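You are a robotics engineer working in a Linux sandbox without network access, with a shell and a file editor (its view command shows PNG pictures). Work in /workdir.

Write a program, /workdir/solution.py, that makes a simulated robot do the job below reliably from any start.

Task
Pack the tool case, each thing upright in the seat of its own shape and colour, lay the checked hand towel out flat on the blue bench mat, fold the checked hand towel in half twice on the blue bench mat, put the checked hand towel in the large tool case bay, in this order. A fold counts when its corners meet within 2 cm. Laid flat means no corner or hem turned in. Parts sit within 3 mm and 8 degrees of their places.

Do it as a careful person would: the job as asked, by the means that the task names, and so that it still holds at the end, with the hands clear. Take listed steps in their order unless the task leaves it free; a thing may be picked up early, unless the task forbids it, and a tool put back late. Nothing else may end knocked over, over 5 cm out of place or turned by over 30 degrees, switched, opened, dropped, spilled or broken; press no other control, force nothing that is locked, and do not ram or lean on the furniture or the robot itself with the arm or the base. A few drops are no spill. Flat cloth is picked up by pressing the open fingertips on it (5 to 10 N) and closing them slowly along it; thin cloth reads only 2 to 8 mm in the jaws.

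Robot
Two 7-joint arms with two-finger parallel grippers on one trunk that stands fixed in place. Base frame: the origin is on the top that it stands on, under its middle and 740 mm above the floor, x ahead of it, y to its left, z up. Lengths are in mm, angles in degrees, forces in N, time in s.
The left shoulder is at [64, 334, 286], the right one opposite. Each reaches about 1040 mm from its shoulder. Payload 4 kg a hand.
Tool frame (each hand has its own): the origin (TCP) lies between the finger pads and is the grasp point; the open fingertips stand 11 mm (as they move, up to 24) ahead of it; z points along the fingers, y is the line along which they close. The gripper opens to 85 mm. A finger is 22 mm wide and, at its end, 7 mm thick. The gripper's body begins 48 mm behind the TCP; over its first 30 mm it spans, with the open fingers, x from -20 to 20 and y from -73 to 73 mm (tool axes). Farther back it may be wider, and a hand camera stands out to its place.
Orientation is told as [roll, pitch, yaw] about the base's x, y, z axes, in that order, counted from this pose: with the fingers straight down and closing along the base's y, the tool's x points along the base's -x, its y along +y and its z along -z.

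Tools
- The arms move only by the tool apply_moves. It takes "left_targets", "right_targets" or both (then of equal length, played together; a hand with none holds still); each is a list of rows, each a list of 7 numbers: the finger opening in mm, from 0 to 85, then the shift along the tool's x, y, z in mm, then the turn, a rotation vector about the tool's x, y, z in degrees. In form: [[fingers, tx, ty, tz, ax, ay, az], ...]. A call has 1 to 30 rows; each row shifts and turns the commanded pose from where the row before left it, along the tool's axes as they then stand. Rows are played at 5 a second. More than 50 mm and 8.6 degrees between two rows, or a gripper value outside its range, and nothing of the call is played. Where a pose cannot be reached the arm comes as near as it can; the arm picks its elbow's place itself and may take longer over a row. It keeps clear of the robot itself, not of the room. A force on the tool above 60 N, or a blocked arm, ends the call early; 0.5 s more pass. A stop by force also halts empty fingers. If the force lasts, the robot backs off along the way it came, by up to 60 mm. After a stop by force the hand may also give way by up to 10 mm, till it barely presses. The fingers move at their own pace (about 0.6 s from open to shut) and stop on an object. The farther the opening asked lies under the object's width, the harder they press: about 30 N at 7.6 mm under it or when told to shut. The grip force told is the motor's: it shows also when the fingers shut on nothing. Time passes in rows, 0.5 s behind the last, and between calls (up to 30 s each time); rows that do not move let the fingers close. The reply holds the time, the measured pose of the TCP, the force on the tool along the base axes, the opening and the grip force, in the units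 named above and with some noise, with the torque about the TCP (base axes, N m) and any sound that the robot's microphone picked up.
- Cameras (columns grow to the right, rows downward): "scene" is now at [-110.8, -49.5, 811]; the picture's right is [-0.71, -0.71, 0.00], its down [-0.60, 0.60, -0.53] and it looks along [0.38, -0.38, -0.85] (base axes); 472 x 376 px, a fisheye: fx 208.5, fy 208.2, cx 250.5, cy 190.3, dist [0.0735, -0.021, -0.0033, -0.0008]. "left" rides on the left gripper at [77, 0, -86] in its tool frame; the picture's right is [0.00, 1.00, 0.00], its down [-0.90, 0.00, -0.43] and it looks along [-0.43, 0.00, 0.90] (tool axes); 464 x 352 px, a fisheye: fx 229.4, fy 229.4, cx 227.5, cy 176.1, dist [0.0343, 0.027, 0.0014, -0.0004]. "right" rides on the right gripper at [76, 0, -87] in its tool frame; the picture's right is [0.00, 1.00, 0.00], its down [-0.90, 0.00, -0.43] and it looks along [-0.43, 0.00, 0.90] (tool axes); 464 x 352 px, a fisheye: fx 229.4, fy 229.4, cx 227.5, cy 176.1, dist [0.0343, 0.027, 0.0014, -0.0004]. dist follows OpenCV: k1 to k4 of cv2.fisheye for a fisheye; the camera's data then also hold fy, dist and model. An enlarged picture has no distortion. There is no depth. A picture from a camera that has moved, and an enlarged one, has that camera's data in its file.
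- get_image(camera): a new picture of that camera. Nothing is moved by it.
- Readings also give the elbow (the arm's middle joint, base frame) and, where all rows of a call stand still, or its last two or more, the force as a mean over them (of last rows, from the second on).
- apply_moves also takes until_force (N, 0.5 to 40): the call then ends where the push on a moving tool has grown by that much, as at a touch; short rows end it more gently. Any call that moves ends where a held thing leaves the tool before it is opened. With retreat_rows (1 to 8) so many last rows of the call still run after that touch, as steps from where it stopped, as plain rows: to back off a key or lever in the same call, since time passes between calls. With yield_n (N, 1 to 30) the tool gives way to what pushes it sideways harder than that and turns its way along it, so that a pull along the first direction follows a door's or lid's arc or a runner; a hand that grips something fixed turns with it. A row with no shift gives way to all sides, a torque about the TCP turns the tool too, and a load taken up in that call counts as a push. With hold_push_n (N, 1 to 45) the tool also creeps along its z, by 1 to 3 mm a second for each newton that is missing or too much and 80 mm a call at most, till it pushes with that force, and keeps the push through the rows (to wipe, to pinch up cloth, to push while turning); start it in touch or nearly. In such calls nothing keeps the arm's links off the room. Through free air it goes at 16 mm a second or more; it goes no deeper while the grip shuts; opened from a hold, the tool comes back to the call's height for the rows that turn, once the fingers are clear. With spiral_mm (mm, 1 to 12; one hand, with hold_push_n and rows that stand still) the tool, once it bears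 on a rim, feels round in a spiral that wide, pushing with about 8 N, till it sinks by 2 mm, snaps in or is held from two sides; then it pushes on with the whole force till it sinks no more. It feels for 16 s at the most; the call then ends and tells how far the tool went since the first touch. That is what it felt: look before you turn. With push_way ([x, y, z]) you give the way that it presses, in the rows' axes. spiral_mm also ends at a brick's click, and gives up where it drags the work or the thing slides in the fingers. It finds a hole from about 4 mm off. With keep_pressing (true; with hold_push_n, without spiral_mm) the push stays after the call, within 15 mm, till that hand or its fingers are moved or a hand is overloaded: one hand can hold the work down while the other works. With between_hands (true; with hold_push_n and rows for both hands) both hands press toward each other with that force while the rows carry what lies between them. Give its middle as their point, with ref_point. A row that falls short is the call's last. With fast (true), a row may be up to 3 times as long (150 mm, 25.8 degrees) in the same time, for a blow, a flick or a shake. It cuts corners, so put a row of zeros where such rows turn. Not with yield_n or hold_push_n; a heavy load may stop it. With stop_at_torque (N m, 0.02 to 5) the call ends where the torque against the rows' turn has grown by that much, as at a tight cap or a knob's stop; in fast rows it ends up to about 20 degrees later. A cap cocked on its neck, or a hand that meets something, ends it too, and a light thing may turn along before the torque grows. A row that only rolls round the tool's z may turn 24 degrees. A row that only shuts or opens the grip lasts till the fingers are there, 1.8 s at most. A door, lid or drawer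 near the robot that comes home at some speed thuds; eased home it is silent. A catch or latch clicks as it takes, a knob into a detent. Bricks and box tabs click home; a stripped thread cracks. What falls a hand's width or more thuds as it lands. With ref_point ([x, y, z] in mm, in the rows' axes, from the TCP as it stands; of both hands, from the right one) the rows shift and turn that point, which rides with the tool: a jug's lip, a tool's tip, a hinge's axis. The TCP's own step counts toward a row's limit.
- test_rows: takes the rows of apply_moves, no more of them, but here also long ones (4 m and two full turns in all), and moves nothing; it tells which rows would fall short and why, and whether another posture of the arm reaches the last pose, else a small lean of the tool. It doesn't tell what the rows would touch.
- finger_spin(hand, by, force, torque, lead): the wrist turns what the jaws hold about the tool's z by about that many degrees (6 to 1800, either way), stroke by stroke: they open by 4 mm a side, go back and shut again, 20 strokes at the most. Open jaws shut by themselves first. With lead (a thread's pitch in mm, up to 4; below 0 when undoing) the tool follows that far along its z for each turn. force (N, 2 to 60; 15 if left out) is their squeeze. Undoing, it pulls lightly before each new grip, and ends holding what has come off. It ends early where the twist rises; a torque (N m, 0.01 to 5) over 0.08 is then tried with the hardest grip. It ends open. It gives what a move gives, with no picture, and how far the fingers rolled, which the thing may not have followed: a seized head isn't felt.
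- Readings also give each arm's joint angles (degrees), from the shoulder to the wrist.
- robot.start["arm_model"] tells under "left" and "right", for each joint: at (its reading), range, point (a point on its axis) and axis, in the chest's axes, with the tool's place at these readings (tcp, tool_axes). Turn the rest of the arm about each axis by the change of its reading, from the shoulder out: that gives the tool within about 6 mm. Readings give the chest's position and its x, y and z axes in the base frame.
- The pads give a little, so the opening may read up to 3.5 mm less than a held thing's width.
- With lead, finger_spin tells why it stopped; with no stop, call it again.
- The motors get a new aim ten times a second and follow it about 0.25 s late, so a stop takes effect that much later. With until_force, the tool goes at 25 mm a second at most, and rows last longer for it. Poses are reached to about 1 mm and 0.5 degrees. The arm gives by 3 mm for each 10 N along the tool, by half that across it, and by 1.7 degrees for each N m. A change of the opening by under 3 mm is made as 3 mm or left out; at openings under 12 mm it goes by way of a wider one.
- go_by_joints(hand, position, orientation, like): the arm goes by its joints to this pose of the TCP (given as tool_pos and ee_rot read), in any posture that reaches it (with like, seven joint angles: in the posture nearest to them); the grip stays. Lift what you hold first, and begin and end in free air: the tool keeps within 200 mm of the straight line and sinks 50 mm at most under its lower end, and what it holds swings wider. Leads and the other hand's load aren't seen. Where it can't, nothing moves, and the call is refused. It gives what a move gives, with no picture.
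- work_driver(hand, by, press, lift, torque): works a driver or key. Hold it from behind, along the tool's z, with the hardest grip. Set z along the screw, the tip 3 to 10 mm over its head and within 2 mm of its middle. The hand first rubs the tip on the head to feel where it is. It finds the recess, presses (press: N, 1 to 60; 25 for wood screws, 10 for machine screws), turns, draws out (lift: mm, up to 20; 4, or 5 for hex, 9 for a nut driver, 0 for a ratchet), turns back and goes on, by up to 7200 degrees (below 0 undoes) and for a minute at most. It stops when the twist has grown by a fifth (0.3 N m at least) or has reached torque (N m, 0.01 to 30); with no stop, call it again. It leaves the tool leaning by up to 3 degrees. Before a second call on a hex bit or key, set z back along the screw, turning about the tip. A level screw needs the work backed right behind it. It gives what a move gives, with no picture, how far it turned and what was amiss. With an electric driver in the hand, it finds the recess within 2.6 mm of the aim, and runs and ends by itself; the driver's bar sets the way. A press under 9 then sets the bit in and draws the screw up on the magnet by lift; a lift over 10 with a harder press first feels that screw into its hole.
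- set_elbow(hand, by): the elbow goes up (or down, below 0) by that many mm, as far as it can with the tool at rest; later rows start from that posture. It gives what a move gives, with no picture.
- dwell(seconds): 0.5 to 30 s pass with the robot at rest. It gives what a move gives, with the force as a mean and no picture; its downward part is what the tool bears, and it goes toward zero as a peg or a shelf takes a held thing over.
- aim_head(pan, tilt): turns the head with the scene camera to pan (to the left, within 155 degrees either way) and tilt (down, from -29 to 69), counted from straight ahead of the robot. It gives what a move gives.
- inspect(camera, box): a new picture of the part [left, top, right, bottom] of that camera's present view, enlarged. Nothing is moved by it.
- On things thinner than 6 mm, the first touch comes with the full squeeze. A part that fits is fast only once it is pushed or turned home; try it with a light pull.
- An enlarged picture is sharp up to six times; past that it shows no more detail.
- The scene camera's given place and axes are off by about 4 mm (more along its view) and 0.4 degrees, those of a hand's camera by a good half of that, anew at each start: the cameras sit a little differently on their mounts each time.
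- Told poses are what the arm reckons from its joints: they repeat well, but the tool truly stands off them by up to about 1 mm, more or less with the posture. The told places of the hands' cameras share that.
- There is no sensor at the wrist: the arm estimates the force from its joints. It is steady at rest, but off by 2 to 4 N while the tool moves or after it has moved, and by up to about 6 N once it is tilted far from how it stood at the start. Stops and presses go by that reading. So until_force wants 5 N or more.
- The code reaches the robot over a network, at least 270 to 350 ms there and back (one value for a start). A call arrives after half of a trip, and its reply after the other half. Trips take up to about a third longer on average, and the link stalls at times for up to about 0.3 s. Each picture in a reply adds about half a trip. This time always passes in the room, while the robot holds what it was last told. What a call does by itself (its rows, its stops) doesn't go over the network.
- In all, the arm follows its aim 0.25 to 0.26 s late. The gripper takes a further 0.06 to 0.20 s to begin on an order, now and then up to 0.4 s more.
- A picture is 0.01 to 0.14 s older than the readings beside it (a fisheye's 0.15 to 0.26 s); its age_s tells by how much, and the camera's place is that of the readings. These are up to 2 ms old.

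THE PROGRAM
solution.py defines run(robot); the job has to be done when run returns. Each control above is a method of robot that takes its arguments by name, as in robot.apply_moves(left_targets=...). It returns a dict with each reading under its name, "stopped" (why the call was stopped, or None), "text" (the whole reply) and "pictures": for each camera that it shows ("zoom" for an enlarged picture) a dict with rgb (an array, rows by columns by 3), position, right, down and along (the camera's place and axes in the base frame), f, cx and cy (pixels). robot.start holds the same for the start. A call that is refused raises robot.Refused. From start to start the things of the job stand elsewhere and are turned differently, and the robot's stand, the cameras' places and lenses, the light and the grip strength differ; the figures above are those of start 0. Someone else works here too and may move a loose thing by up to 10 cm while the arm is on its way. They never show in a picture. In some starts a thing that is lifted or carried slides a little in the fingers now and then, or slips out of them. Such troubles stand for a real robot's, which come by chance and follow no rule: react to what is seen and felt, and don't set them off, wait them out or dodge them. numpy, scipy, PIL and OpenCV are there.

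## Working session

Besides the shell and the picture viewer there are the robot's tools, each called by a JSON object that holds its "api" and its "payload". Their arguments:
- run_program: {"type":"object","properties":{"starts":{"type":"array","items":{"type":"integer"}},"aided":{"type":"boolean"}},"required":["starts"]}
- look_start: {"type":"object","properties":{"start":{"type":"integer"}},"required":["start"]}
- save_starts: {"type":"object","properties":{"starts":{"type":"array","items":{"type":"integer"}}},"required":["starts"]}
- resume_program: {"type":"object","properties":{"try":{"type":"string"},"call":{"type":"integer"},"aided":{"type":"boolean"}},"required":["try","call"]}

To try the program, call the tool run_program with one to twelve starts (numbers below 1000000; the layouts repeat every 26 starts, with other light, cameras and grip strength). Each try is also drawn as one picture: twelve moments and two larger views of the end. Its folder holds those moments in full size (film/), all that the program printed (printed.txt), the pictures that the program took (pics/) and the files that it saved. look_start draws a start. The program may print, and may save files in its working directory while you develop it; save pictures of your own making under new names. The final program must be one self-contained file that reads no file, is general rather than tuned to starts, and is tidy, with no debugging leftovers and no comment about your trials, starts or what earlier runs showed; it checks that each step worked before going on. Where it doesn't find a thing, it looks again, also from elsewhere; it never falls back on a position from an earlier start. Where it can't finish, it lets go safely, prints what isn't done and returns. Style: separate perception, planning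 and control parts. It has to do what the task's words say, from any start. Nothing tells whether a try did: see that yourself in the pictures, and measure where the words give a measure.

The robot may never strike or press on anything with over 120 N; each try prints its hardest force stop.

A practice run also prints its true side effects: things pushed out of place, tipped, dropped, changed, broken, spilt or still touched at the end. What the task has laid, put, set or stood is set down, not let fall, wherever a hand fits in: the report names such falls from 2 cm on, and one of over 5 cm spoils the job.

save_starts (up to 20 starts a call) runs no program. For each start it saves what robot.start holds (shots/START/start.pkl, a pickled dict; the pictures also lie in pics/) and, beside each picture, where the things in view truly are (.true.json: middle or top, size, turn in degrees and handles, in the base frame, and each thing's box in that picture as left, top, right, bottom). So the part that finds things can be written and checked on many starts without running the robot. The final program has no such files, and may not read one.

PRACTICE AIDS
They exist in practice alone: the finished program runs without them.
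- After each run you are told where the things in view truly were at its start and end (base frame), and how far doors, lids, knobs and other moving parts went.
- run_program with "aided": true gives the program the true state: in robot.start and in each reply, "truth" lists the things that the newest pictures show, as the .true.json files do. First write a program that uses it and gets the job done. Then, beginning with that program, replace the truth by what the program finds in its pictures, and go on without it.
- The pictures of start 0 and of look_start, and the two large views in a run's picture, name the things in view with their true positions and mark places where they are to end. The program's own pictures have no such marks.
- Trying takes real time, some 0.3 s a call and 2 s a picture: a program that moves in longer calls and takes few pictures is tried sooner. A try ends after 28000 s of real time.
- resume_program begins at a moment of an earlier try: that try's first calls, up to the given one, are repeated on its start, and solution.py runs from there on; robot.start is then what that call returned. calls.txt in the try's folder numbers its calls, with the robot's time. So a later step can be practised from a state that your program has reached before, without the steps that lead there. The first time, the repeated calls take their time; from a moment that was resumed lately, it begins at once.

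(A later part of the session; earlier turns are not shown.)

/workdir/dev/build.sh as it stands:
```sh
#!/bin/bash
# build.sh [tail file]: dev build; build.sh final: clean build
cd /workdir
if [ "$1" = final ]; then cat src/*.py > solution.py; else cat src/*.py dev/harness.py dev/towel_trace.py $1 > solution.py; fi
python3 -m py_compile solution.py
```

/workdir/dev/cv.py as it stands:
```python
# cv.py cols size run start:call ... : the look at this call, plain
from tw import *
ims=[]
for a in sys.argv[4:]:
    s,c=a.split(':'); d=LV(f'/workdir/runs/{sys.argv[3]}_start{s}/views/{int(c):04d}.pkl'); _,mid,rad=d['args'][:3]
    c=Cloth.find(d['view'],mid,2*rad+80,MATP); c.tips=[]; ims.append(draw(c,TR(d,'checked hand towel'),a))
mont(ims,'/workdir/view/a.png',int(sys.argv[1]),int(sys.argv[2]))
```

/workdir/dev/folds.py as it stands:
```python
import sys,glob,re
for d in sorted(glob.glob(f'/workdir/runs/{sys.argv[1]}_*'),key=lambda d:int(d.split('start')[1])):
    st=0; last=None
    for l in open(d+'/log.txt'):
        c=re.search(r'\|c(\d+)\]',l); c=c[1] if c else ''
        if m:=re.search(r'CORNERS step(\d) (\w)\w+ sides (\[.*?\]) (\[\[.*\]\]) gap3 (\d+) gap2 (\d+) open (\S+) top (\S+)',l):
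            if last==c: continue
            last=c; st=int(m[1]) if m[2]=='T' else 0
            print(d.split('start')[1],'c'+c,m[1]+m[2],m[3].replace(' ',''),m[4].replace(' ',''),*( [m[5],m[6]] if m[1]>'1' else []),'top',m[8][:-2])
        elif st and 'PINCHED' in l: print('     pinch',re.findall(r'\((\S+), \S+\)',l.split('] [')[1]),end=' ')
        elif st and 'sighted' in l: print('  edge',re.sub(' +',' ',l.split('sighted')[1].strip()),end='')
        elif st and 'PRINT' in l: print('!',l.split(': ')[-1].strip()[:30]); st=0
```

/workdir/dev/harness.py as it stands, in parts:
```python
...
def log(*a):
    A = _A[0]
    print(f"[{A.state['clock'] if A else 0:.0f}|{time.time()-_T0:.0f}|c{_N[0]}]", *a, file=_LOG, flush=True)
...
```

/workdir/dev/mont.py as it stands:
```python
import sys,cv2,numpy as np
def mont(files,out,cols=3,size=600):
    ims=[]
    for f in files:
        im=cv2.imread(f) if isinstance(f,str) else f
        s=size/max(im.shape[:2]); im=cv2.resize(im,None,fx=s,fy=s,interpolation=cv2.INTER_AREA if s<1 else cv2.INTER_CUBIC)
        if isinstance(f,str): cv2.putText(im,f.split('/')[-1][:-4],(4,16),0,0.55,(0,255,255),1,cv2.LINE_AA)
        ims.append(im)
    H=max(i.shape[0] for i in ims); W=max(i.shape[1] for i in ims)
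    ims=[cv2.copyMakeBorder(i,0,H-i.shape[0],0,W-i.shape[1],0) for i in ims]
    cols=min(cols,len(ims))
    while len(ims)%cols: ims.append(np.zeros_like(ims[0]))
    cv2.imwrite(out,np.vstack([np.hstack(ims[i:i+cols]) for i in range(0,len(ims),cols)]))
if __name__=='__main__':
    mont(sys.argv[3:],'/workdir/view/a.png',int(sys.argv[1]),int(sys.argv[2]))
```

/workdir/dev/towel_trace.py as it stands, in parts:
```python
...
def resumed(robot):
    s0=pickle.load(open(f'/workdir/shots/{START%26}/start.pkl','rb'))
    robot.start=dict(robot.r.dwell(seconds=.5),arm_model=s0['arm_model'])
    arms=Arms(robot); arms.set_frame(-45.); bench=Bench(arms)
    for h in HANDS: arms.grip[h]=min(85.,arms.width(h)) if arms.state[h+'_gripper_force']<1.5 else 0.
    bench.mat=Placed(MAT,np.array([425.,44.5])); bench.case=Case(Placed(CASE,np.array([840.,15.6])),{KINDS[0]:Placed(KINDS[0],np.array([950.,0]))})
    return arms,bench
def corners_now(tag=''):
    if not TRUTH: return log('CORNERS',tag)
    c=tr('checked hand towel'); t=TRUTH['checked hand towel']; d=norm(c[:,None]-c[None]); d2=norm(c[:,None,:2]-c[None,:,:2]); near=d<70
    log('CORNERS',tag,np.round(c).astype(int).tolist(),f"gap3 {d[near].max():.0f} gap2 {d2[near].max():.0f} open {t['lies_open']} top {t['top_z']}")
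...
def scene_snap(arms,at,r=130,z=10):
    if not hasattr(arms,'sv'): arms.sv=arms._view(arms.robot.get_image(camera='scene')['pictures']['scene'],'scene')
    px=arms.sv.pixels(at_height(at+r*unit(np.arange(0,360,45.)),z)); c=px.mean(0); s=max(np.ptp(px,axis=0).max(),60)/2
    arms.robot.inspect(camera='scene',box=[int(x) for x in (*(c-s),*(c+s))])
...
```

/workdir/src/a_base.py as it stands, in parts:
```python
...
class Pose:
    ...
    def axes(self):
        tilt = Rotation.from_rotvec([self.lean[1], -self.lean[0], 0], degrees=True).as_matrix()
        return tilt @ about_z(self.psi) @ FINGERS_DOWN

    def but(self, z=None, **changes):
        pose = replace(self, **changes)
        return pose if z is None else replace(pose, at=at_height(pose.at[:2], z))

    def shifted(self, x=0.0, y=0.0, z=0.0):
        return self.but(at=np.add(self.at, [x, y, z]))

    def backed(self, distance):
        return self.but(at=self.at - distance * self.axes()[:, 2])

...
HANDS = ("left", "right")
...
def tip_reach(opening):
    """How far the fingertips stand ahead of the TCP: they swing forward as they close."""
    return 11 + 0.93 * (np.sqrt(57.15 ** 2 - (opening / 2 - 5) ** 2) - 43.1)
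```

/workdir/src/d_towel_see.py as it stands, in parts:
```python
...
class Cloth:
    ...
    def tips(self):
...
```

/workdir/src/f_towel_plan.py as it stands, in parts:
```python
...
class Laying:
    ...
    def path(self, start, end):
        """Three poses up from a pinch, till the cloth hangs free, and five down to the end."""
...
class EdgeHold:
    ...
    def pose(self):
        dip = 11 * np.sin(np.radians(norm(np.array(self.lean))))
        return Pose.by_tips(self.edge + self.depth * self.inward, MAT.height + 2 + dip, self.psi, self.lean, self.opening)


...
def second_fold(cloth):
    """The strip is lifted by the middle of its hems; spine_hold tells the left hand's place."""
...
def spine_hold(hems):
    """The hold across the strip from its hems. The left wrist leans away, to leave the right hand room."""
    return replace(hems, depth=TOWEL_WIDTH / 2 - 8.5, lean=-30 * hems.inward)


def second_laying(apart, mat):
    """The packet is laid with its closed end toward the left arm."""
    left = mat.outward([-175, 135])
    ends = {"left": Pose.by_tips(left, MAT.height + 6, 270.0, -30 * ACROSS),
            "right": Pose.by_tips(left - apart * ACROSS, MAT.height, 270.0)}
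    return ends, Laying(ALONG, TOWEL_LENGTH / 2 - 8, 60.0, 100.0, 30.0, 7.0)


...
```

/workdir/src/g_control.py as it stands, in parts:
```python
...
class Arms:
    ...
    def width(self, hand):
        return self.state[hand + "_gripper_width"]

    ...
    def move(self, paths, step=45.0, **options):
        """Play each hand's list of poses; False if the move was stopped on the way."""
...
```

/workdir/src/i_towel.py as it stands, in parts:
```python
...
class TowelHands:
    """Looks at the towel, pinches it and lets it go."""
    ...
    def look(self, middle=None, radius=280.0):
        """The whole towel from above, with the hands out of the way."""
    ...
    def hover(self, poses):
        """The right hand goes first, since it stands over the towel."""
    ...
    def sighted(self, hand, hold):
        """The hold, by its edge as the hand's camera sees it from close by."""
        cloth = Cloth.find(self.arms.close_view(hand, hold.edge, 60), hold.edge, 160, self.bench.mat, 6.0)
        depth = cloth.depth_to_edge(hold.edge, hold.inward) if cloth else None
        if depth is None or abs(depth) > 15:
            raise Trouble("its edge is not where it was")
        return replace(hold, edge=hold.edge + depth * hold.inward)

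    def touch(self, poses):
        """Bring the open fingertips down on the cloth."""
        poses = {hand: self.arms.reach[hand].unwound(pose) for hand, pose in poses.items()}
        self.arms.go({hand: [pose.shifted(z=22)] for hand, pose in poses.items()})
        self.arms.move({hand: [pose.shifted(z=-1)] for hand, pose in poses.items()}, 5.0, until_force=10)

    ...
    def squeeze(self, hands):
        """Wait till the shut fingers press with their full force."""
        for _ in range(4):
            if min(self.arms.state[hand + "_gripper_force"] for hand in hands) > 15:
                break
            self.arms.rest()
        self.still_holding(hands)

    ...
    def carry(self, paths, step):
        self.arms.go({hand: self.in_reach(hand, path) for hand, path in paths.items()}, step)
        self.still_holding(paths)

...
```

{"api": "resume_program", "payload": {"try": "098_start5", "call": 161, "aided": true}}

```text
start 5: the program ran to its end; ended at 365 s after 30 calls; force stops 0; side effects: none; picture: runs/099_start5/film.png
truly, at the start (base frame, mm): solder reel middle [184.0, -495.0, 15.0], turned 69.0 degrees; signal finder middle [256.0, -540.0, 17.0], turned 43.0 degrees; flux tin middle [287.0, -605.0, 11.0], turned -20.0 degrees; aerial splitter middle [351.0, -658.0, 14.0], turned 45.0 degrees; fuse carton middle [383.0, -687.0, 12.0], turned 138.0 degrees; tape roll middle [455.0, -695.0, 10.0], turned -132.0 degrees; meter battery middle [491.0, -750.0, 9.0], turned 70.0 degrees; power adaptor middle [558.0, -808.0, 23.0], turned 44.0 degrees; checked hand towel middle [696.0, -190.0, 22.0], its own corners [[689.0, -255.0, 1.0], [564.0, -183.0, 2.0], [660.0, -127.0, 1.0], [811.0, -204.0, 1.0]], 27% lying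 open; blue bench mat top [332.0, -269.0, 3.0], turned -45.0 degrees; large tool case bay top [552.0, -530.0, 5.0], turned -45.0 degrees
truly, at the end (base frame, mm): solder reel middle [184.0, -495.0, 15.0], turned 69.0 degrees; signal finder middle [256.0, -540.0, 17.0], turned 43.0 degrees; flux tin middle [287.0, -605.0, 11.0], turned -20.0 degrees; aerial splitter middle [351.0, -658.0, 14.0], turned 45.0 degrees; fuse carton middle [383.0, -687.0, 12.0], turned 138.0 degrees; tape roll middle [455.0, -695.0, 10.0], turned -132.0 degrees; meter battery middle [491.0, -750.0, 9.0], turned 70.0 degrees; power adaptor middle [558.0, -808.0, 23.0], turned 44.0 degrees; checked hand towel middle [303.0, -131.0, 9.0], its own corners [[310.0, -222.0, 4.0], [347.0, -231.0, 4.0], [327.0, -244.0, 4.0], [333.0, -250.0, 5.0]], 26% lying open; blue bench mat top [332.0, -269.0, 3.0], turned -45.0 degrees; large tool case bay top [552.0, -530.0, 5.0], turned -45.0 degrees
```

{"api": "resume_program", "payload": {"try": "098_start11", "call": 189, "aided": true}}

```text
start 11: the program ran to its end; ended at 431 s after 29 calls; force stops 0; side effects: none; picture: runs/100_start11/film.png
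truly, at the start (base frame, mm): solder reel middle [158.0, -398.0, 15.0], turned -87.0 degrees; signal finder middle [244.0, -496.0, 17.0], turned -146.0 degrees; flux tin middle [294.0, -593.0, 11.0], turned 87.0 degrees; aerial splitter middle [350.0, -663.0, 14.0], turned 175.0 degrees; fuse carton middle [446.0, -667.0, 12.0], turned -23.0 degrees; tape roll middle [405.0, -725.0, 10.0], turned 139.0 degrees; meter battery middle [503.0, -777.0, 9.0], turned 119.0 degrees; power adaptor middle [574.0, -813.0, 23.0], turned 135.0 degrees; checked hand towel middle [736.0, -216.0, 22.0], its own corners [[737.0, -274.0, 1.0], [608.0, -202.0, 2.0], [688.0, -162.0, 14.0], [854.0, -257.0, 23.0]], 22% lying open; blue bench mat top [332.0, -269.0, 3.0], turned -45.0 degrees; large tool case bay top [552.0, -530.0, 5.0], turned -45.0 degrees
truly, at the end (base frame, mm): solder reel middle [158.0, -398.0, 15.0], turned -87.0 degrees; signal finder middle [244.0, -496.0, 17.0], turned -146.0 degrees; flux tin middle [294.0, -593.0, 11.0], turned 87.0 degrees; aerial splitter middle [350.0, -663.0, 14.0], turned 175.0 degrees; fuse carton middle [446.0, -667.0, 12.0], turned -23.0 degrees; tape roll middle [405.0, -725.0, 10.0], turned 139.0 degrees; meter battery middle [503.0, -777.0, 9.0], turned 119.0 degrees; power adaptor middle [574.0, -813.0, 23.0], turned 135.0 degrees; checked hand towel middle [317.0, -129.0, 12.0], its own corners [[387.0, -227.0, 8.0], [331.0, -240.0, 4.0], [322.0, -222.0, 5.0], [357.0, -228.0, 4.0]], 24% lying open; blue bench mat top [332.0, -269.0, 3.0], turned -45.0 degrees; large tool case bay top [552.0, -530.0, 5.0], turned -45.0 degrees
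```

```bash
cd /workdir; for r in 099_start5 100_start11; do grep -E "CORNERS| W |Error|Trouble" runs/$r/log.txt | cut -c1-200; done; python3 dev/mont.py 4 380 $(ls runs/099_start5/pics/*zoom.png | tail -2) $(ls runs/100_start11/pics/*zoom.png | tail -2)
```

```text
[308|437|c6] CORNERS strip [[233, 60, 6], [228, 66, 4], [619, 66, 4], [622, 59, 4]] gap3 8 gap2 8 open 0.52 top 18.0
[335|478|c15] W closed [(3.6, 21.2), (6.8, 8.6)] [[426.0, 181.0, 9.0], [424.0, 81.0, 6.0]]
[337|484|c16] W eased [(3.6, 21.6), (4.0, 21.7)] [[426.0, 181.0, 9.0], [424.0, 81.0, 6.0]]
[338|488|c17] W up8 [(3.6, 22.0), (4.0, 22.4)] [[426.0, 180.0, 9.0], [423.0, 79.0, 11.0]]
[342|498|c18] W top [(3.6, 21.5), (4.0, 22.0)] [[509.0, 179.0, 219.0], [509.0, 79.0, 216.0]]
[365|540|c29] CORNERS packet [[376, 62, 4], [409, 82, 4], [404, 59, 4], [412, 59, 5]] gap3 38 gap2 38 open 0.26 top 30.0
[376|460|c6] CORNERS strip [[619, 64, 6], [616, 59, 7], [219, 79, 4], [223, 91, 4]] gap3 13 gap2 13 open 0.52 top 29.0
[402|498|c14] W closed [(6.8, 13.8), (13.1, 40.9)] [[426.0, 183.0, 9.0], [418.0, 81.0, 6.0]]
[403|502|c15] W eased [(6.8, 14.6), (12.3, 39.4)] [[426.0, 183.0, 9.0], [419.0, 80.0, 6.0]]
[405|507|c16] W up8 [(6.5, 11.6), (4.0, 40.4)] [[426.0, 180.0, 9.0], [421.0, 80.0, 12.0]]
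[409|516|c17] W top [(6.1, 10.8), (4.0, 41.2)] [[509.0, 179.0, 219.0], [508.0, 80.0, 216.0]]
[431|552|c28] CORNERS packet [[434, 113, 8], [404, 64, 4], [385, 71, 5], [414, 91, 4]] gap3 65 gap2 65 open 0.24 top 50.0
```

View /workdir/view/a.png

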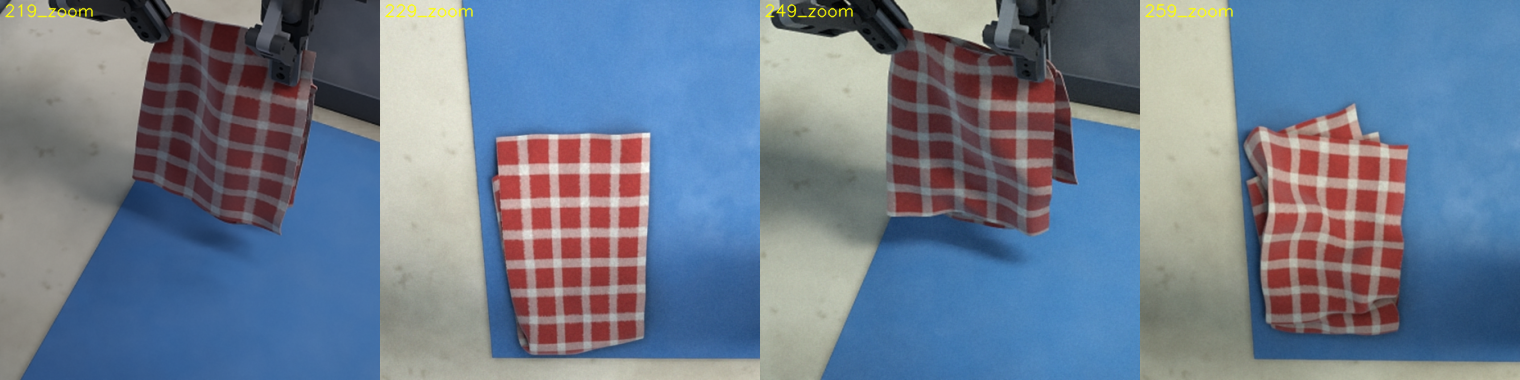

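```bash
cd /workdir; for d in $(ls -d runs/0{2[2-9],[3-6]?,7[0-3],7[5-9],8?,9[0-6]}_* ); do echo -n "$(basename $d|cut -c1-3): "; grep -oE "(CORNERS|PAIRS) [^[]*|gap3? [0-9]+|gaps? \[[^]]*\]" $d/log.txt | sed 's/CORNERS //;s/gap3 /g/' | tr '\n' ' ' | tr -s ' ' | cut -c1-110; echo; done | grep -v ": $" | head -80; ls runs/050_start*/; sed -n 1,66p dev/xfold.py
```

```text
023: flat g0 fold1 pinched g0 

024: flat g0 fold1 pinched g0 fold1 over g29 fold1 g0 

025: flat g0 fold1 pinched g0 fold1 over g35 fold1 g45 fold2 pinched g45 fold2 over g60 fold2 g48 

026: flat g0 fold1 pinched g0 fold1 up g47 fold1 g43 fold2 pinched g39 fold2 up g66 fold2 g23 

027: flat g0 fold1 up g65 

028: flat g0 fold1 up g0 fold1 mid g0 fold1 down g53 fold1 g50 fold2 up g0 fold2 mid g0 fold2 down g57 fold2 g55 

029: up g58 up g66 up g54 up g54 up g54 up g57 up g47 

030: flat g0 

031: flat g0 

033: flat g0 fold1 up g0 fold1 mid g0 fold1 down g30 fold1 g32 fold2 pinched g32 fold2 up g30 fold2 mid g29 fold2 d

034: flat g0 fold1 up g0 fold1 mid g0 fold1 down g26 fold1 g16 fold2 pinched g17 fold2 up g29 fold2 mid g70 fold2 d

035: up g34 

036: up g16 

037: up g30 

038: up g16 

039: 22 g16 45 g16 clamped g18 up g45 down g46 fold2 g46 

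040: 45 g16 up g52 down g33 fold2 g33 

041: fold2 up g52 gap 52 fold2 down g63 gap 85 gap 83 bay up g62 gap 83 bay down g62 gap 83 gap 83 

042: fold2 up g59 gap 86 fold2 down g69 gap 69 gap 71 bay up g59 gap 99 bay down g55 gap 138 gap 137 

043: ridge g16 clamped g19 fold2 up g46 gap 46 fold2 down g56 gap 56 gap 57 bay up g44 gap 44 bay down g40 gap 40 g

044: ridge g16 clamped g21 fold2 up g65 gap 65 fold2 down g66 gap 66 gap 66 bay up g14 gap 143 bay down g56 gap 142

045: lift40 g14 lift70 g14 lift110 g19 

046: lift40 g19 lift70 g28 lift110 g53 

047: shut g16 up g17 

048: shut g28 up g29 

049: shut g30 up g17 

050: arch g16 clamped g16 fold2 top g16 fold2 near g16 fold2 down g16 fold2 g17 

051: 25 g16 45 g16 clamped g16 

052: 25 g17 45 g31 clamped g35 fold2 top g17 fold2 near g17 fold2 down g30 fold2 g29 

053: fold2 up g15 fold2 mid g15 fold2 down g31 fold2 g20 

054: fold2 up g12 fold2 mid g12 fold2 down g62 fold2 g16 

055: bay up g45 bay over g47 bay down g48 bay g27 

056: bay up g50 bay over g47 bay down g16 bay g16 

057: bay up g66 bay over g7 bay down g51 bay g69 

058: shut g13 bay up g22 bay over g67 bay down g66 bay g66 

059: shut g23 bay up g70 bay over g63 bay down g62 bay g61 

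060: shut g13 bay up g14 bay over g62 bay down g42 bay g42 

061:  over g45 down g43 bay g48 

062:  over g58 down g55 bay g28 

063:  over g38 down g48 bay g60 

calls.txt
film
film.png
log.txt
pics
printed.txt
solution.py
views
def snap(arms,tag,at=None,r=130,z=10):
    v=arms._view(arms.robot.get_image(camera='scene')['pictures']['scene'],'scene') if not hasattr(arms,'sv') else arms.sv
    arms.sv=v
    px=v.pixels(at_height(at+r*unit(np.arange(0,360,45.)),z)); c=px.mean(0); s=max(np.ptp(px,axis=0).max(),60)/2
    arms.robot.inspect(camera='scene',box=[int(x) for x in (*(c-s),*(c+s))]); corners_now(tag)
def mfold(H,pinches,ends,trailing,drop,tag,snaps=True):
    arms=H.arms
    poses={h:arms.reach[h].unwound(H.pinch_pose(p)) for h,p in pinches.items()}
    H.hover(poses); H.pinch(poses); log('PINCHED',[arms.width(h) for h in poses])
    held={h:p.but(grip=0) for h,p in poses.items()}
    sl={h:laying(held[h].but(at=at_height(ends[h],MAT.height+tip_reach(0)+5)),trailing,drop) for h in poses}
    arms.go({h:[held[h].shifted(z=drop+10),sl[h][0].shifted(z=10)] for h in poses},20.)
    if snaps: snap(arms,tag+' up',np.mean([s[0].at[:2] for s in sl.values()],0),180,80)
    arms.go(sl,20.)
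    H.release(poses)
    c=H.look(np.array([425.,80]),200); corners_now(tag); return c

def edge_pose(H,h,p,body,lean,flip=0):
    pose=H.pinch_pose(p,flip).but(lean=lean*body)
    return H.arms.reach[h].unwound(pose.shifted(*(-body*tip_reach(p.opening)*np.sin(np.radians(lean))),3*(lean>0)))
def scoop(H,poses,inward,share=1.,f=7):
    arms=H.arms
    arms.go({hand: [pose.shifted(z=25)] for hand, pose in poses.items()})
    arms.move({hand: [pose] for hand, pose in poses.items()}, 5.0, until_force=10)
    rows={}
    for h in poses:
        p=arms.pose(h); o=p.grip
        rows[h]=[p]*5+[p.shifted(*(share*inward*(o-g)/2)).but(grip=g) for g in np.linspace(o,20,4)[1:] if share]+[p.shifted(*(share*inward*(o-6)/2)).but(grip=0)]*3
    arms.move(rows,hold_push_n=f); H.still_holding(poses)
def unscoop(H,hands,outward,extra,press):
    arms=H.arms; rows={}
    for h in hands:
        p=arms.pose(h)
        rows[h]=[p]*(4*bool(press))+[p.shifted(*(outward*(g/2+extra*g/40))).but(grip=g) for g in (14,22,31,40,40)]
    arms.move(rows,**({'hold_push_n':press} if press else {}))
    arms.go({h:[arms.pose(h).shifted(z=30),arms.pose(h).but(z=110)] for h in hands},25.)
def efold(H,pinches,ends,body,L,tag,lean=0,share=0,flip=0,back=22,extra=0,press=0,look=None):
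    arms=H.arms
    poses={h:edge_pose(H,h,p,body,lean,flip) for h,p in pinches.items()}
    H.hover(poses)
    for h,p in pinches.items():
        c=Cloth.find(arms.close_view(h,p.at,60),p.at,150,H.bench.mat,5. if L<300 else 7.); d=np.arange(-40,20,.5); on=c.covers(p.at+np.outer(d,body))
        sh=(d[np.argmax(on)]+PINCH_DEPTH)*body; log('edge shift',sh); poses[h]=poses[h].shifted(*sh)
    scoop(H,poses,body,share)
    log('PINCHED',[arms.width(h) for h in poses]); mid=np.mean(list(ends.values()),0)
    if L>300: arms.close_view('right',pinches['right'].at,90); corners_now(tag+' pinched')
    hang=L-37
    def P(h,s,z): return arms.reach[h].eased(poses[h].but(grip=0,lean=np.zeros(2),at=at_height(ends[h]+s*body,MAT.height+tip_reach(0)+z)),15)
    arms.go({h:[arms.pose(h).shifted(z=15),arms.pose(h).shifted(*(body*hang*.35),hang*.7),P(h,30,hang+25),P(h,-10,hang+15)] for h in poses},25.)
    snap(arms,tag+' up',mid,230,200)
    arms.go({h:[P(h,L/2+15,hang-L/2-5)] for h in poses},20.)
    for h in poses: arms.close_view(h,ends[h],100)
    corners_now(tag+' mid')
    t=tr('checked hand towel'); free=t[np.argsort(t[:,2])[:2],:2]
    for h in poses:
        c=free[np.argmin(norm(free-ends[h]))] if len(poses)==2 else free.mean(0)
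        ends[h]=ends[h]+(c-ends[h])@body*body
    if len(poses)==2:
        sh=(free.mean(0)-np.mean(list(ends.values()),0))@turned(body,90)*turned(body,90); ends={h:e+sh for h,e in ends.items()}
    else:
        held=t[np.argsort(t[:,2])[2:],:2].mean(0); sh=(free.mean(0)-held)@turned(body,90)*turned(body,90); ends={h:e+np.clip(sh,-25,25) for h,e in ends.items()}
    log('ends',ends)
    arms.go({h:[P(h,L/4+15,L/4-5),P(h,back,6 if L<300 else 10)] for h in poses},15.)
    arms.close_view('right',ends['right'],90); corners_now(tag+' down')
    unscoop(H,poses,-body,extra,press)
    c=H.look(mid+L/4*body,200 if L<300 else 130); corners_now(tag); return c
```

```bash
cd /workdir; python3 dev/folds.py 098 | grep -oE "[0-9]+ c[0-9]+ 2[TF] \[[^]]*\] \[\[.*\]\] [0-9]+ [0-9]+ top [0-9]+" ; grep -B14 "c189\] view" runs/098_start11/log.txt | grep -E "PINCH|carry|release|pinch<" | sed -E 's/ (e|F|j)\[[^]]*\]//g; s/ el-?[0-9]+//g' | cut -c1-220; cd dev; python3 cv.py 3 500 098 $(python3 folds.py 098 | grep -oE "[0-9]+ c[0-9]+ 2[TF]" | awk '{print $1":"substr($2,2)}' | head -12)
```

```text
0 c272 2F [397,135,399,138] [[621,94,7],[622,81,4],[226,66,11],[229,82,10]] 16 16 top 23
1 c157 2F [395,135,399,138] [[239,53,8],[241,61,8],[634,96,8],[635,83,6]] 13 13 top 37
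1 c204 2T [394,136,395,136] [[228,57,7],[234,64,6],[625,55,6],[625,50,4]] 9 9 top 27
2 c214 2T [393,139,399,137] [[618,65,4],[620,59,4],[222,68,4],[223,92,7]] 24 23 top 31
3 c181 2T [391,135,402,139] [[232,68,4],[231,88,7],[627,95,8],[623,79,4]] 20 20 top 35
4 c199 2T [393,141,403,132] [[617,61,4],[608,59,17],[219,78,11],[223,96,5]] 19 18 top 31
5 c161 2T [390,137,393,137] [[233,60,6],[228,67,4],[619,67,4],[622,60,4]] 8 8 top 18
6 c169 2T [397,138,393,137] [[229,68,4],[228,89,4],[623,59,4],[626,52,4]] 21 21 top 32
7 c142 2T [389,134,402,137] [[241,52,5],[238,56,4],[632,97,4],[630,81,4]] 16 16 top 35
8 c285 2F [392,139,390,136] [[615,54,11],[611,59,9],[216,93,5],[224,85,13]] 14 11 top 29
9 c154 2T [396,138,397,136] [[229,57,4],[229,64,4],[623,70,6],[625,61,4]] 10 9 top 21
11 c189 2T [398,139,393,137] [[619,63,6],[616,57,7],[219,79,4],[223,91,4]] 13 13 top 29
[342|613|c174] pinch<fold_lengthwise l [246.1  61.5  28.7 180.3   0.3   0.    0. ] w3.2 gf5.2 r [619.6  64.7  28.7 179.8   0.5   0.3   0. ] w2.9 gf5.8 
[347|630|c178] PINCHED [(3.2, 5.2), (2.9, 5.8)] [(3.2, 6.1), (2.9, 5.7)]
[350|640|c179] carry<lay l [237.4  -1.2 170.6 179.8  -0.3   0.    0. ] w2.9 gf4.7 r [613.6  -2.3 174.3 179.9  -0.4   0.    0. ] w2.9 gf5.1 
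[355|654|c181] carry<lay l [239.1 124.2 126.5 180.    0.3 -14.9   0. ] w2.9 gf5.3 r [612.7 123.4 124.7 180.5   0.  -15.2   0. ] w2.9 gf5.3 
[357|663|c182] carry<lay l [237.5 187.8  29.3 179.9  -0.3 -30.2   0. ] w2.9 gf4.5 r [613.8 189.3  28.6 179.7   0.1 -29.9   0. ] w2.9 gf5.4 
[359|670|c183] release<lay l [238.  188.   30.6 179.8  -0.1 -30.3  36. ] w36.5 gf0.1 r [614.8 189.3  30.1 179.6   0.2 -29.7  36. ] w36.5 gf0.0 
[361|674|c184] release<lay l [237.6 187.8 127.6 180.   -0.3 -29.8  36. ] w35.9 gf0.1 r [613.8 189.8 128.7 179.8  -0.1 -30.1  36. ] w35.9 gf0.0 
```

View /workdir/view/a.png

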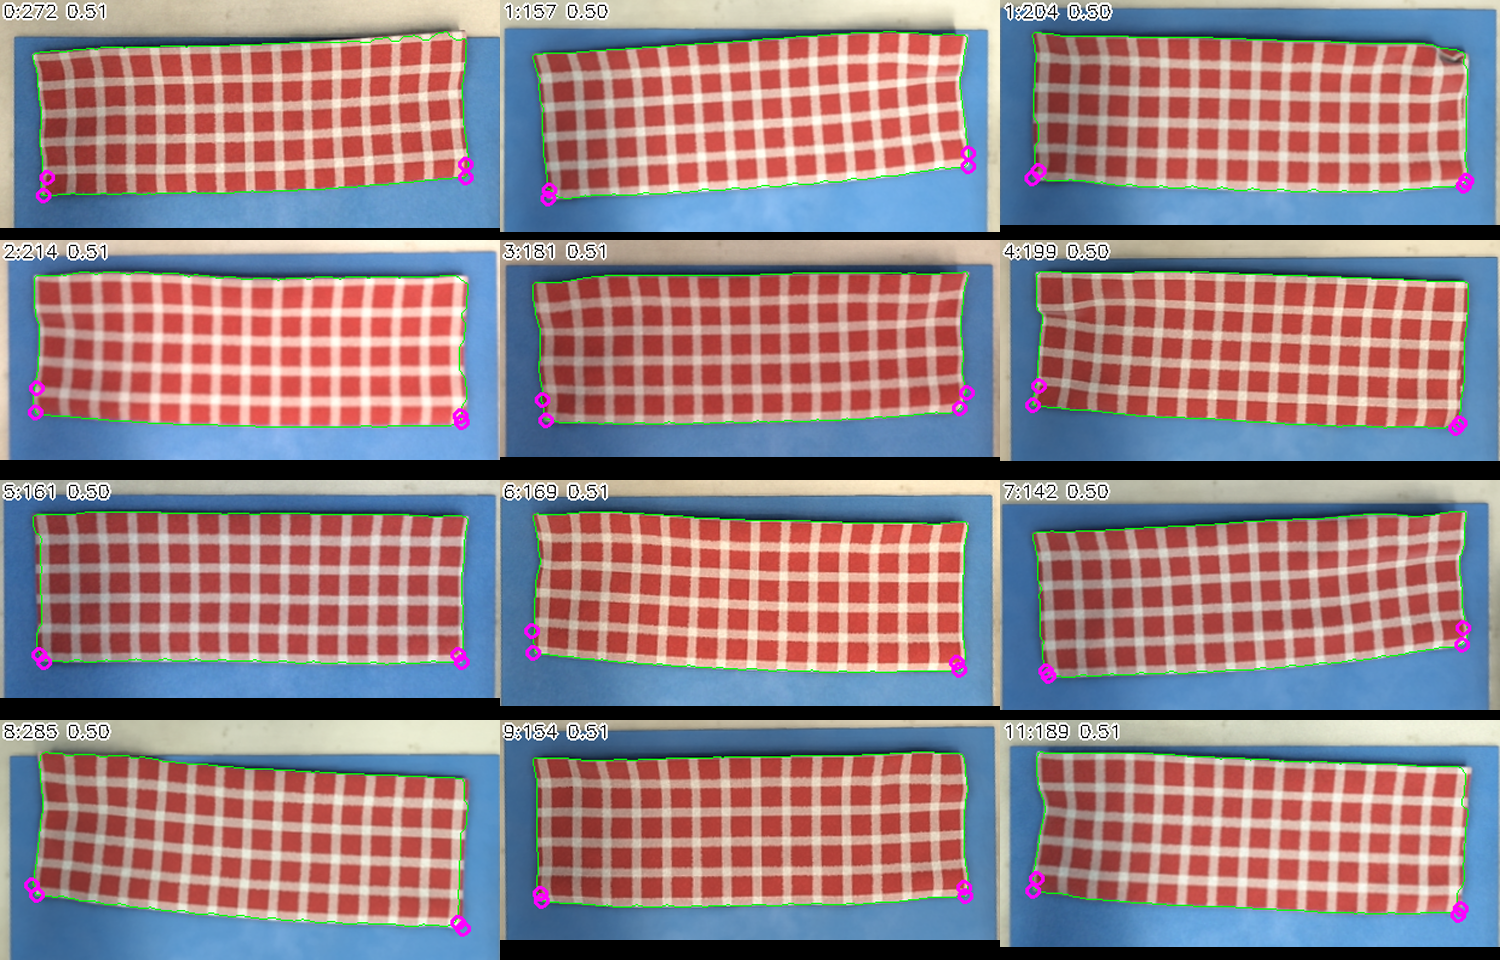

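```bash
cd /workdir; for d in runs/098_*; do grep -E "pinch<fold_len|PINCHED|carry<lay|PRINT towel" $d/log.txt | awk -v s=${d##*start} '/pinch<fold_len/{on=1;n=0} on{print s": "$0; n++; if(n>=3||/PRINT/)on=0}' | grep -vE "PINCHED" | sed -E 's/ (e|j)\[[^]]*\]//g; s/ el-?[0-9]+//g; s/ \[ *[-0-9. ]*\]//g; s/\[[0-9]+\|[0-9]+\|/[/; s/F\[[^]]*\]//g;s/pinch<fold_lengthwise/P/;s/carry<lay/C/' | tr -s ' ' | tr '\n' ' ' | sed -E 's/ ([0-9]+: \[c[0-9]+\] P)/\n\1/g' | cut -c1-170; echo; done | grep -v '^$'; grep -h "PINCHED" runs/098_*/log.txt | grep -oE "\([0-9.]+, [0-9.]+\)" | tr -d '(),' | awk '{b=($2<3)?"<3":($2<8)?"<8":($2<15)?"<15":">15"; c[b]++} END{for(k in c)print k,c[k]}'
```

```text
0: [c202] P l w0.0 gf24.0 r w1.5 gf30.0 
0: [c202] PRINT towel, to be folded once: the fingers hold no cloth
0: [c257] P l w2.5 gf29.8 r w3.5 gf3.6  0: [c262] C l w2.5 gf29.7 r w3.2 gf3.9  
1: [c142] P l w2.7 gf16.1 r w2.7 gf8.7  1: [c147] C l w2.7 gf15.7 r w2.7 gf9.0 
1: [c188] P l w2.7 gf7.6 r w2.0 gf6.4  1: [c193] C l w2.7 gf7.5 r w2.0 gf6.3  
11: [c174] P l w3.2 gf5.2 r w2.9 gf5.8  11: [c179] C l w2.9 gf4.7 r w2.9 gf5.1  
2: [c199] P l w2.5 gf21.6 r w4.5 gf4.7  2: [c204] C l w2.5 gf22.8 r w2.5 gf22.9  
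3: [c170] P l w2.4 gf22.2 r w2.4 gf22.6  3: [c171] C l w2.4 gf22.7 r w2.4 gf23.2 
3: [c272] P l w1.9 gf2.3 r w1.6 gf23.0  3: [c277] C l w0.8 gf0.2 r w1.6 gf23.0  
4: [c129] P l w1.4 gf1.8 r w2.4 gf3.2 
4: [c133] PRINT towel, to be folded once: the fingers hold no cloth
4: [c184] P l w3.1 gf2.9 r w2.4 gf27.1  4: [c189] C l w2.4 gf26.7 r w2.4 gf27.2  
5: [c146] P l w3.2 gf4.6 r w2.3 gf22.1  5: [c151] C l w2.9 gf3.5 r w2.3 gf21.5  
6: [c154] P l w2.8 gf4.4 r w2.3 gf37.9  6: [c159] C l w2.8 gf4.3 r w2.3 gf37.5  
7: [c127] P l w2.7 gf9.4 r w3.1 gf3.0  7: [c132] C l w2.7 gf9.2 r w2.4 gf27.8  
8: [c274] P l w2.2 gf22.9 r w2.2 gf22.7  8: [c275] C l w2.2 gf22.9 r w2.2 gf22.3  
9: [c118] P l w0.6 gf0.9 r w0.3 gf1.3 
9: [c122] PRINT towel, to be folded once: the fingers hold no cloth
9: [c139] P l w2.9 gf9.4 r w2.6 gf13.5  9: [c144] C l w2.9 gf9.7 r w2.6 gf13.1  
<3 14
>15 302
<8 94
<15 44
```

```bash
cd /workdir; cat > dev/t_f2.py <<'EOF'
def widths(tag,arms): log('W',tag,[(arms.width(h),arms.state[h+'_gripper_force']) for h in HANDS],[arms.pose(h).tips().round().astype(int).tolist() for h in HANDS])
def close_rows(pose,step=6.,last=12):
    n=int((pose.grip-last)/step)+1
    rows=[pose.backed(tip_reach(g)-tip_reach(pose.grip)).but(grip=g) for g in np.linspace(pose.grip,last,n)]
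    return rows+[rows[-1].but(grip=0)]*3
def snap(arms,tag,at,r,z): scene_snap(arms,np.array(at,float),r,z); corners_now(tag)
def lay2(H,ends,laying,snaps=True):
    arms=H.arms
    paths={h:laying.path(arms.pose(h),e) for h,e in ends.items()}
    mid=np.mean([e.tips()[:2] for e in ends.values()],0)
    H.carry({h:p[:3] for h,p in paths.items()},20.); widths('top',arms)
    if snaps: snap(arms,'top',mid+(laying.hang+laying.drag)*laying.trailing,150,110)
    H.carry({h:p[3:6] for h,p in paths.items()},14.)
    if snaps: snap(arms,'brushed',mid+laying.hang*laying.trailing,150,80)
    H.carry({h:p[6:] for h,p in paths.items()},20.)
    if snaps: snap(arms,'down',mid+laying.hang/2*laying.trailing,150,20)
    let_go(H,ends,laying.trailing)
def let_go(H,hands,trailing,o=30.):
    arms=H.arms; rows={}
    for h in hands:
        p=arms.pose(h); y=p.axes()[:,1]; y=y*np.sign(y[:2]@trailing)
        rows[h]=[p.shifted(*(y*g/2)).but(grip=g) for g in (o/2,o,o)]
    arms.move(rows)
    for _ in range(2):
        if arms.move({h:[r[-1].shifted(*(-35*trailing),12),r[-1].shifted(*(-35*trailing)).but(z=130)] for h,r in rows.items()},20.): break
def fold2(H,c,o=54,push=10,depth=14,lift=55):
    arms=H.arms; hems=replace(second_fold(c),depth=depth,opening=o)
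    H.hover({"left":spine_hold(hems).pose().shifted(*(-35*hems.inward),10),"right":hems.pose()})
    hems=H.sighted("right",hems)
    H.touch({"left":spine_hold(hems).pose(),"right":hems.pose()})
    arms.move({h:[arms.pose(h)]*4 for h in HANDS},hold_push_n=push,keep_pressing=True); widths('pressed',arms)
    apart=(arms.pose("left").tips()-arms.pose("right").tips())[:2]@hems.inward
    arms.move({'left':close_rows(arms.pose('left'))},hold_push_n=push); widths('left shut',arms)
    p=arms.pose('left'); span=np.sqrt(apart**2-lift**2)
    arms.move({'left':[p.shifted(z=10),p.shifted(*((span-apart)*hems.inward),lift)]},15.); widths('left up',arms)
    snap(arms,'tent',[425,120],110,20)
    arms.move({'right':close_rows(arms.pose('right'))},hold_push_n=push); widths('right shut',arms)
    r=arms.pose('right')
    arms.move({'left':[p.shifted(z=lift)],'right':[r.shifted(z=lift)]},15.); widths('level',arms)
    ends,laying=second_laying(apart,H.bench.mat)
    lay2(H,ends,replace(laying,drag=50.,brush=60.,low=10.))
def dev(robot):
    arms,bench=resumed(robot); H=TowelHands(bench)
    c=H.look(np.array([425.,130]),220.); corners_now('strip')
    fold2(H,c)
    c=H.look(np.array([330.,130]),140.); corners_now('packet')
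EOF
dev/build.sh dev/t_f2.py
cat > dev/last.sh <<'EOF'
#!/bin/bash
# last.sh n [size] [cols]: key lines and last n zooms of the newest run
cd /workdir; r=$(ls runs | tail -1); echo $r; grep -E "CORNERS| W |Error|Trouble|NOTE|held|stopped" runs/$r/log.txt | sed -E 's/^\[[0-9|]*\|c[0-9]+\] //; s/CORNERS //; s/, /,/g; s/ open.*top/ top/' | cut -c1-${W:-170}
python3 dev/mont.py ${3:-$1} ${2:-300} $(ls runs/$r/pics/*zoom.png | tail -$1)
EOF
chmod +x dev/last.sh
```

```text
(no output)
```

{"api": "resume_program", "payload": {"try": "098_start5", "call": 161, "aided": true}}

```text
start 5: the program ran to its end; ended at 372 s after 34 calls; force stops 0; side effects: none; picture: runs/101_start5/film.png
truly, at the start (base frame, mm): solder reel middle [184.0, -495.0, 15.0], turned 69.0 degrees; signal finder middle [256.0, -540.0, 17.0], turned 43.0 degrees; flux tin middle [287.0, -605.0, 11.0], turned -20.0 degrees; aerial splitter middle [351.0, -658.0, 14.0], turned 45.0 degrees; fuse carton middle [383.0, -687.0, 12.0], turned 138.0 degrees; tape roll middle [455.0, -695.0, 10.0], turned -132.0 degrees; meter battery middle [491.0, -750.0, 9.0], turned 70.0 degrees; power adaptor middle [558.0, -808.0, 23.0], turned 44.0 degrees; checked hand towel middle [696.0, -190.0, 22.0], its own corners [[689.0, -255.0, 1.0], [564.0, -183.0, 2.0], [660.0, -127.0, 1.0], [811.0, -204.0, 1.0]], 27% lying open; blue bench mat top [332.0, -269.0, 3.0], turned -45.0 degrees; large tool case bay top [552.0, -530.0, 5.0], turned -45.0 degrees
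truly, at the end (base frame, mm): solder reel middle [184.0, -495.0, 15.0], turned 69.0 degrees; signal finder middle [256.0, -540.0, 17.0], turned 43.0 degrees; flux tin middle [287.0, -605.0, 11.0], turned -20.0 degrees; aerial splitter middle [351.0, -658.0, 14.0], turned 45.0 degrees; fuse carton middle [383.0, -687.0, 12.0], turned 138.0 degrees; tape roll middle [455.0, -695.0, 10.0], turned -132.0 degrees; meter battery middle [491.0, -750.0, 9.0], turned 70.0 degrees; power adaptor middle [558.0, -808.0, 23.0], turned 44.0 degrees; checked hand towel middle [318.0, -157.0, 7.0], its own corners [[324.0, -262.0, 4.0], [350.0, -266.0, 4.0], [346.0, -270.0, 6.0], [341.0, -270.0, 7.0]], 27% lying open; blue bench mat top [332.0, -269.0, 3.0], turned -45.0 degrees; large tool case bay top [552.0, -530.0, 5.0], turned -45.0 degrees
```

```bash
cd /workdir; dev/last.sh 5
```

```text
101_start5
strip [[233,60,6],[228,66,4],[619,66,4],[622,59,4]] gap3 8 gap2 8 top 18.0
W pressed [(54.7,1.8),(54.7,1.1)] [[425,189,8],[424,77,6]]
W left shut [(4.3,2.2),(54.7,0.8)] [[426,186,9],[424,77,6]]
W left up [(2.9,22.4),(54.7,1.6)] [[424,170,56],[424,77,6]]
tent [[238,89,7],[233,93,4],[616,91,4],[618,91,5]] gap3 7 gap2 6 top 69.0
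W right shut [(2.9,22.7),(6.5,8.7)] [[425,171,56],[424,77,6]]
W level [(2.9,21.7),(5.9,7.8)] [[425,186,63],[423,77,58]]
W top [(2.9,21.8),(5.9,7.4)] [[510,180,223],[509,68,217]]
top [[491,49,47],[496,65,30],[515,64,30],[520,61,35]] gap3 34 gap2 32 top 236.0
brushed [[423,49,6],[476,67,4],[481,64,4],[479,56,4]] gap3 60 gap2 60 top 196.0
down [[414,44,4],[436,59,4],[436,54,6],[431,51,7]] gap3 26 gap2 26 top 32.0
packet [[414,44,4],[436,59,4],[436,54,6],[432,50,7]] gap3 26 gap2 26 top 31.0
```

View /workdir/view/a.png

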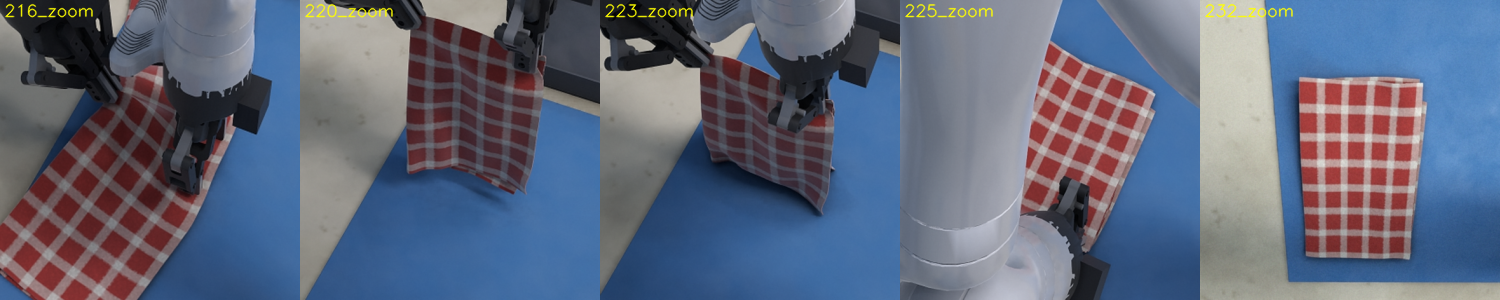

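```bash
cd /workdir; sed -i 's/    fold2(H,c)/    fold2(H,c,o=34,push=12)/; s/ends,laying=second_laying(apart,/ends,laying=second_laying(apart+3,/' dev/t_f2.py; dev/build.sh dev/t_f2.py
```

```text
(no output)
```

{"api": "resume_program", "payload": {"try": "098_start5", "call": 161, "aided": true}}

```text
start 5: the program ran to its end; ended at 347 s after 22 calls; force stops 0; side effects: kit towel is still touched; picture: runs/102_start5/film.png
truly, at the start (base frame, mm): solder reel middle [184.0, -495.0, 15.0], turned 69.0 degrees; signal finder middle [256.0, -540.0, 17.0], turned 43.0 degrees; flux tin middle [287.0, -605.0, 11.0], turned -20.0 degrees; aerial splitter middle [351.0, -658.0, 14.0], turned 45.0 degrees; fuse carton middle [383.0, -687.0, 12.0], turned 138.0 degrees; tape roll middle [455.0, -695.0, 10.0], turned -132.0 degrees; meter battery middle [491.0, -750.0, 9.0], turned 70.0 degrees; power adaptor middle [558.0, -808.0, 23.0], turned 44.0 degrees; checked hand towel middle [696.0, -190.0, 22.0], its own corners [[689.0, -255.0, 1.0], [564.0, -183.0, 2.0], [660.0, -127.0, 1.0], [811.0, -204.0, 1.0]], 27% lying open; blue bench mat top [332.0, -269.0, 3.0], turned -45.0 degrees; large tool case bay top [552.0, -530.0, 5.0], turned -45.0 degrees
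truly, at the end (base frame, mm): solder reel middle [184.0, -495.0, 15.0], turned 69.0 degrees; signal finder middle [256.0, -540.0, 17.0], turned 43.0 degrees; flux tin middle [287.0, -605.0, 11.0], turned -20.0 degrees; aerial splitter middle [351.0, -658.0, 14.0], turned 45.0 degrees; fuse carton middle [383.0, -687.0, 12.0], turned 138.0 degrees; tape roll middle [455.0, -695.0, 10.0], turned -132.0 degrees; meter battery middle [491.0, -750.0, 9.0], turned 70.0 degrees; power adaptor middle [558.0, -808.0, 23.0], turned 44.0 degrees; checked hand towel middle [407.0, -288.0, 82.0], its own corners [[397.0, -356.0, 43.0], [250.0, -208.0, 4.0], [479.0, -389.0, 6.0], [412.0, -357.0, 37.0]], 20% lying open; blue bench mat top [332.0, -269.0, 3.0], turned -45.0 degrees; large tool case bay top [552.0, -530.0, 5.0], turned -45.0 degrees; tool case middle [605.0, -583.0, 18.0], turned -45.0 degrees
ion.py", line 1769, in still_holding
    raise Trouble("the fingers hold no cloth")
<run_path>.Trouble: the fingers hold no cloth
```

```bash
cd /workdir; dev/last.sh 5
```

```text
102_start5
strip [[233,60,6],[228,66,4],[619,66,4],[622,59,4]] gap3 8 gap2 8 top 18.0
W pressed [(34.7,2.6),(33.7,0.3)] [[427,190,9],[424,78,6]]
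W left shut [(3.2,1.6),(34.0,1.6)] [[427,187,9],[424,78,6]]
fold2<<module> l [425.4 189.1  56.2 269.6  -0.2 -29.8   0. ] e[ -1.1   4.4 -28.1   0. ] w0.0 gf17.9 F[ 0.2  0.2 -0.4] j[47,60,19,66,-49,70,-58] el267 stopped in row 4 (le
W left up [(0.0,17.9),(34.0,1.3)] [[425,177,35],[424,78,6]]
tent [[233,62,6],[228,66,4],[619,66,4],[622,60,4]] gap3 7 gap2 7 top 17.0
W right shut [(0.0,17.6),(3.2,5.0)] [[425,177,35],[424,79,6]]
W level [(0.0,17.8),(2.9,4.4)] [[426,188,64],[425,78,57]]
    raise Trouble("the fingers hold no cloth")
<run_path>.Trouble: the fingers hold no cloth
```

View /workdir/view/a.png

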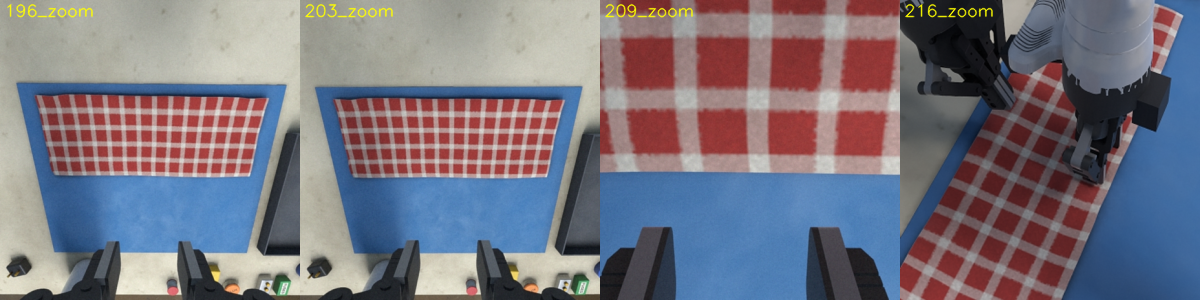

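```bash
cd /workdir; sed -i 's/def fold2(H,c,o=54,push=10,depth=14,lift=55):/def fold2(H,c,o=54,push=10,depth=14,lift=55,ol=54,dl=122):\n    spine_hold=lambda h: replace(h,depth=dl,opening=ol,lean=-30*h.inward)/' dev/t_f2.py;  sed -i 's/o=34,push=12/o=36,push=12/' dev/t_f2.py; dev/build.sh dev/t_f2.py
```

```text
(no output)
```

{"api": "resume_program", "payload": {"try": "098_start5", "call": 161, "aided": true}}

```text
start 5: the program ran to its end; ended at 365 s after 34 calls; force stops 0; side effects: none; picture: runs/103_start5/film.png
truly, at the start (base frame, mm): solder reel middle [184.0, -495.0, 15.0], turned 69.0 degrees; signal finder middle [256.0, -540.0, 17.0], turned 43.0 degrees; flux tin middle [287.0, -605.0, 11.0], turned -20.0 degrees; aerial splitter middle [351.0, -658.0, 14.0], turned 45.0 degrees; fuse carton middle [383.0, -687.0, 12.0], turned 138.0 degrees; tape roll middle [455.0, -695.0, 10.0], turned -132.0 degrees; meter battery middle [491.0, -750.0, 9.0], turned 70.0 degrees; power adaptor middle [558.0, -808.0, 23.0], turned 44.0 degrees; checked hand towel middle [696.0, -190.0, 22.0], its own corners [[689.0, -255.0, 1.0], [564.0, -183.0, 2.0], [660.0, -127.0, 1.0], [811.0, -204.0, 1.0]], 27% lying open; blue bench mat top [332.0, -269.0, 3.0], turned -45.0 degrees; large tool case bay top [552.0, -530.0, 5.0], turned -45.0 degrees
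truly, at the end (base frame, mm): solder reel middle [184.0, -495.0, 15.0], turned 69.0 degrees; signal finder middle [256.0, -540.0, 17.0], turned 43.0 degrees; flux tin middle [287.0, -605.0, 11.0], turned -20.0 degrees; aerial splitter middle [351.0, -658.0, 14.0], turned 45.0 degrees; fuse carton middle [383.0, -687.0, 12.0], turned 138.0 degrees; tape roll middle [455.0, -695.0, 10.0], turned -132.0 degrees; meter battery middle [491.0, -750.0, 9.0], turned 70.0 degrees; power adaptor middle [558.0, -808.0, 23.0], turned 44.0 degrees; checked hand towel middle [318.0, -154.0, 7.0], its own corners [[332.0, -252.0, 4.0], [350.0, -260.0, 4.0], [334.0, -270.0, 4.0], [335.0, -271.0, 6.0]], 27% lying open; blue bench mat top [332.0, -269.0, 3.0], turned -45.0 degrees; large tool case bay top [552.0, -530.0, 5.0], turned -45.0 degrees
```

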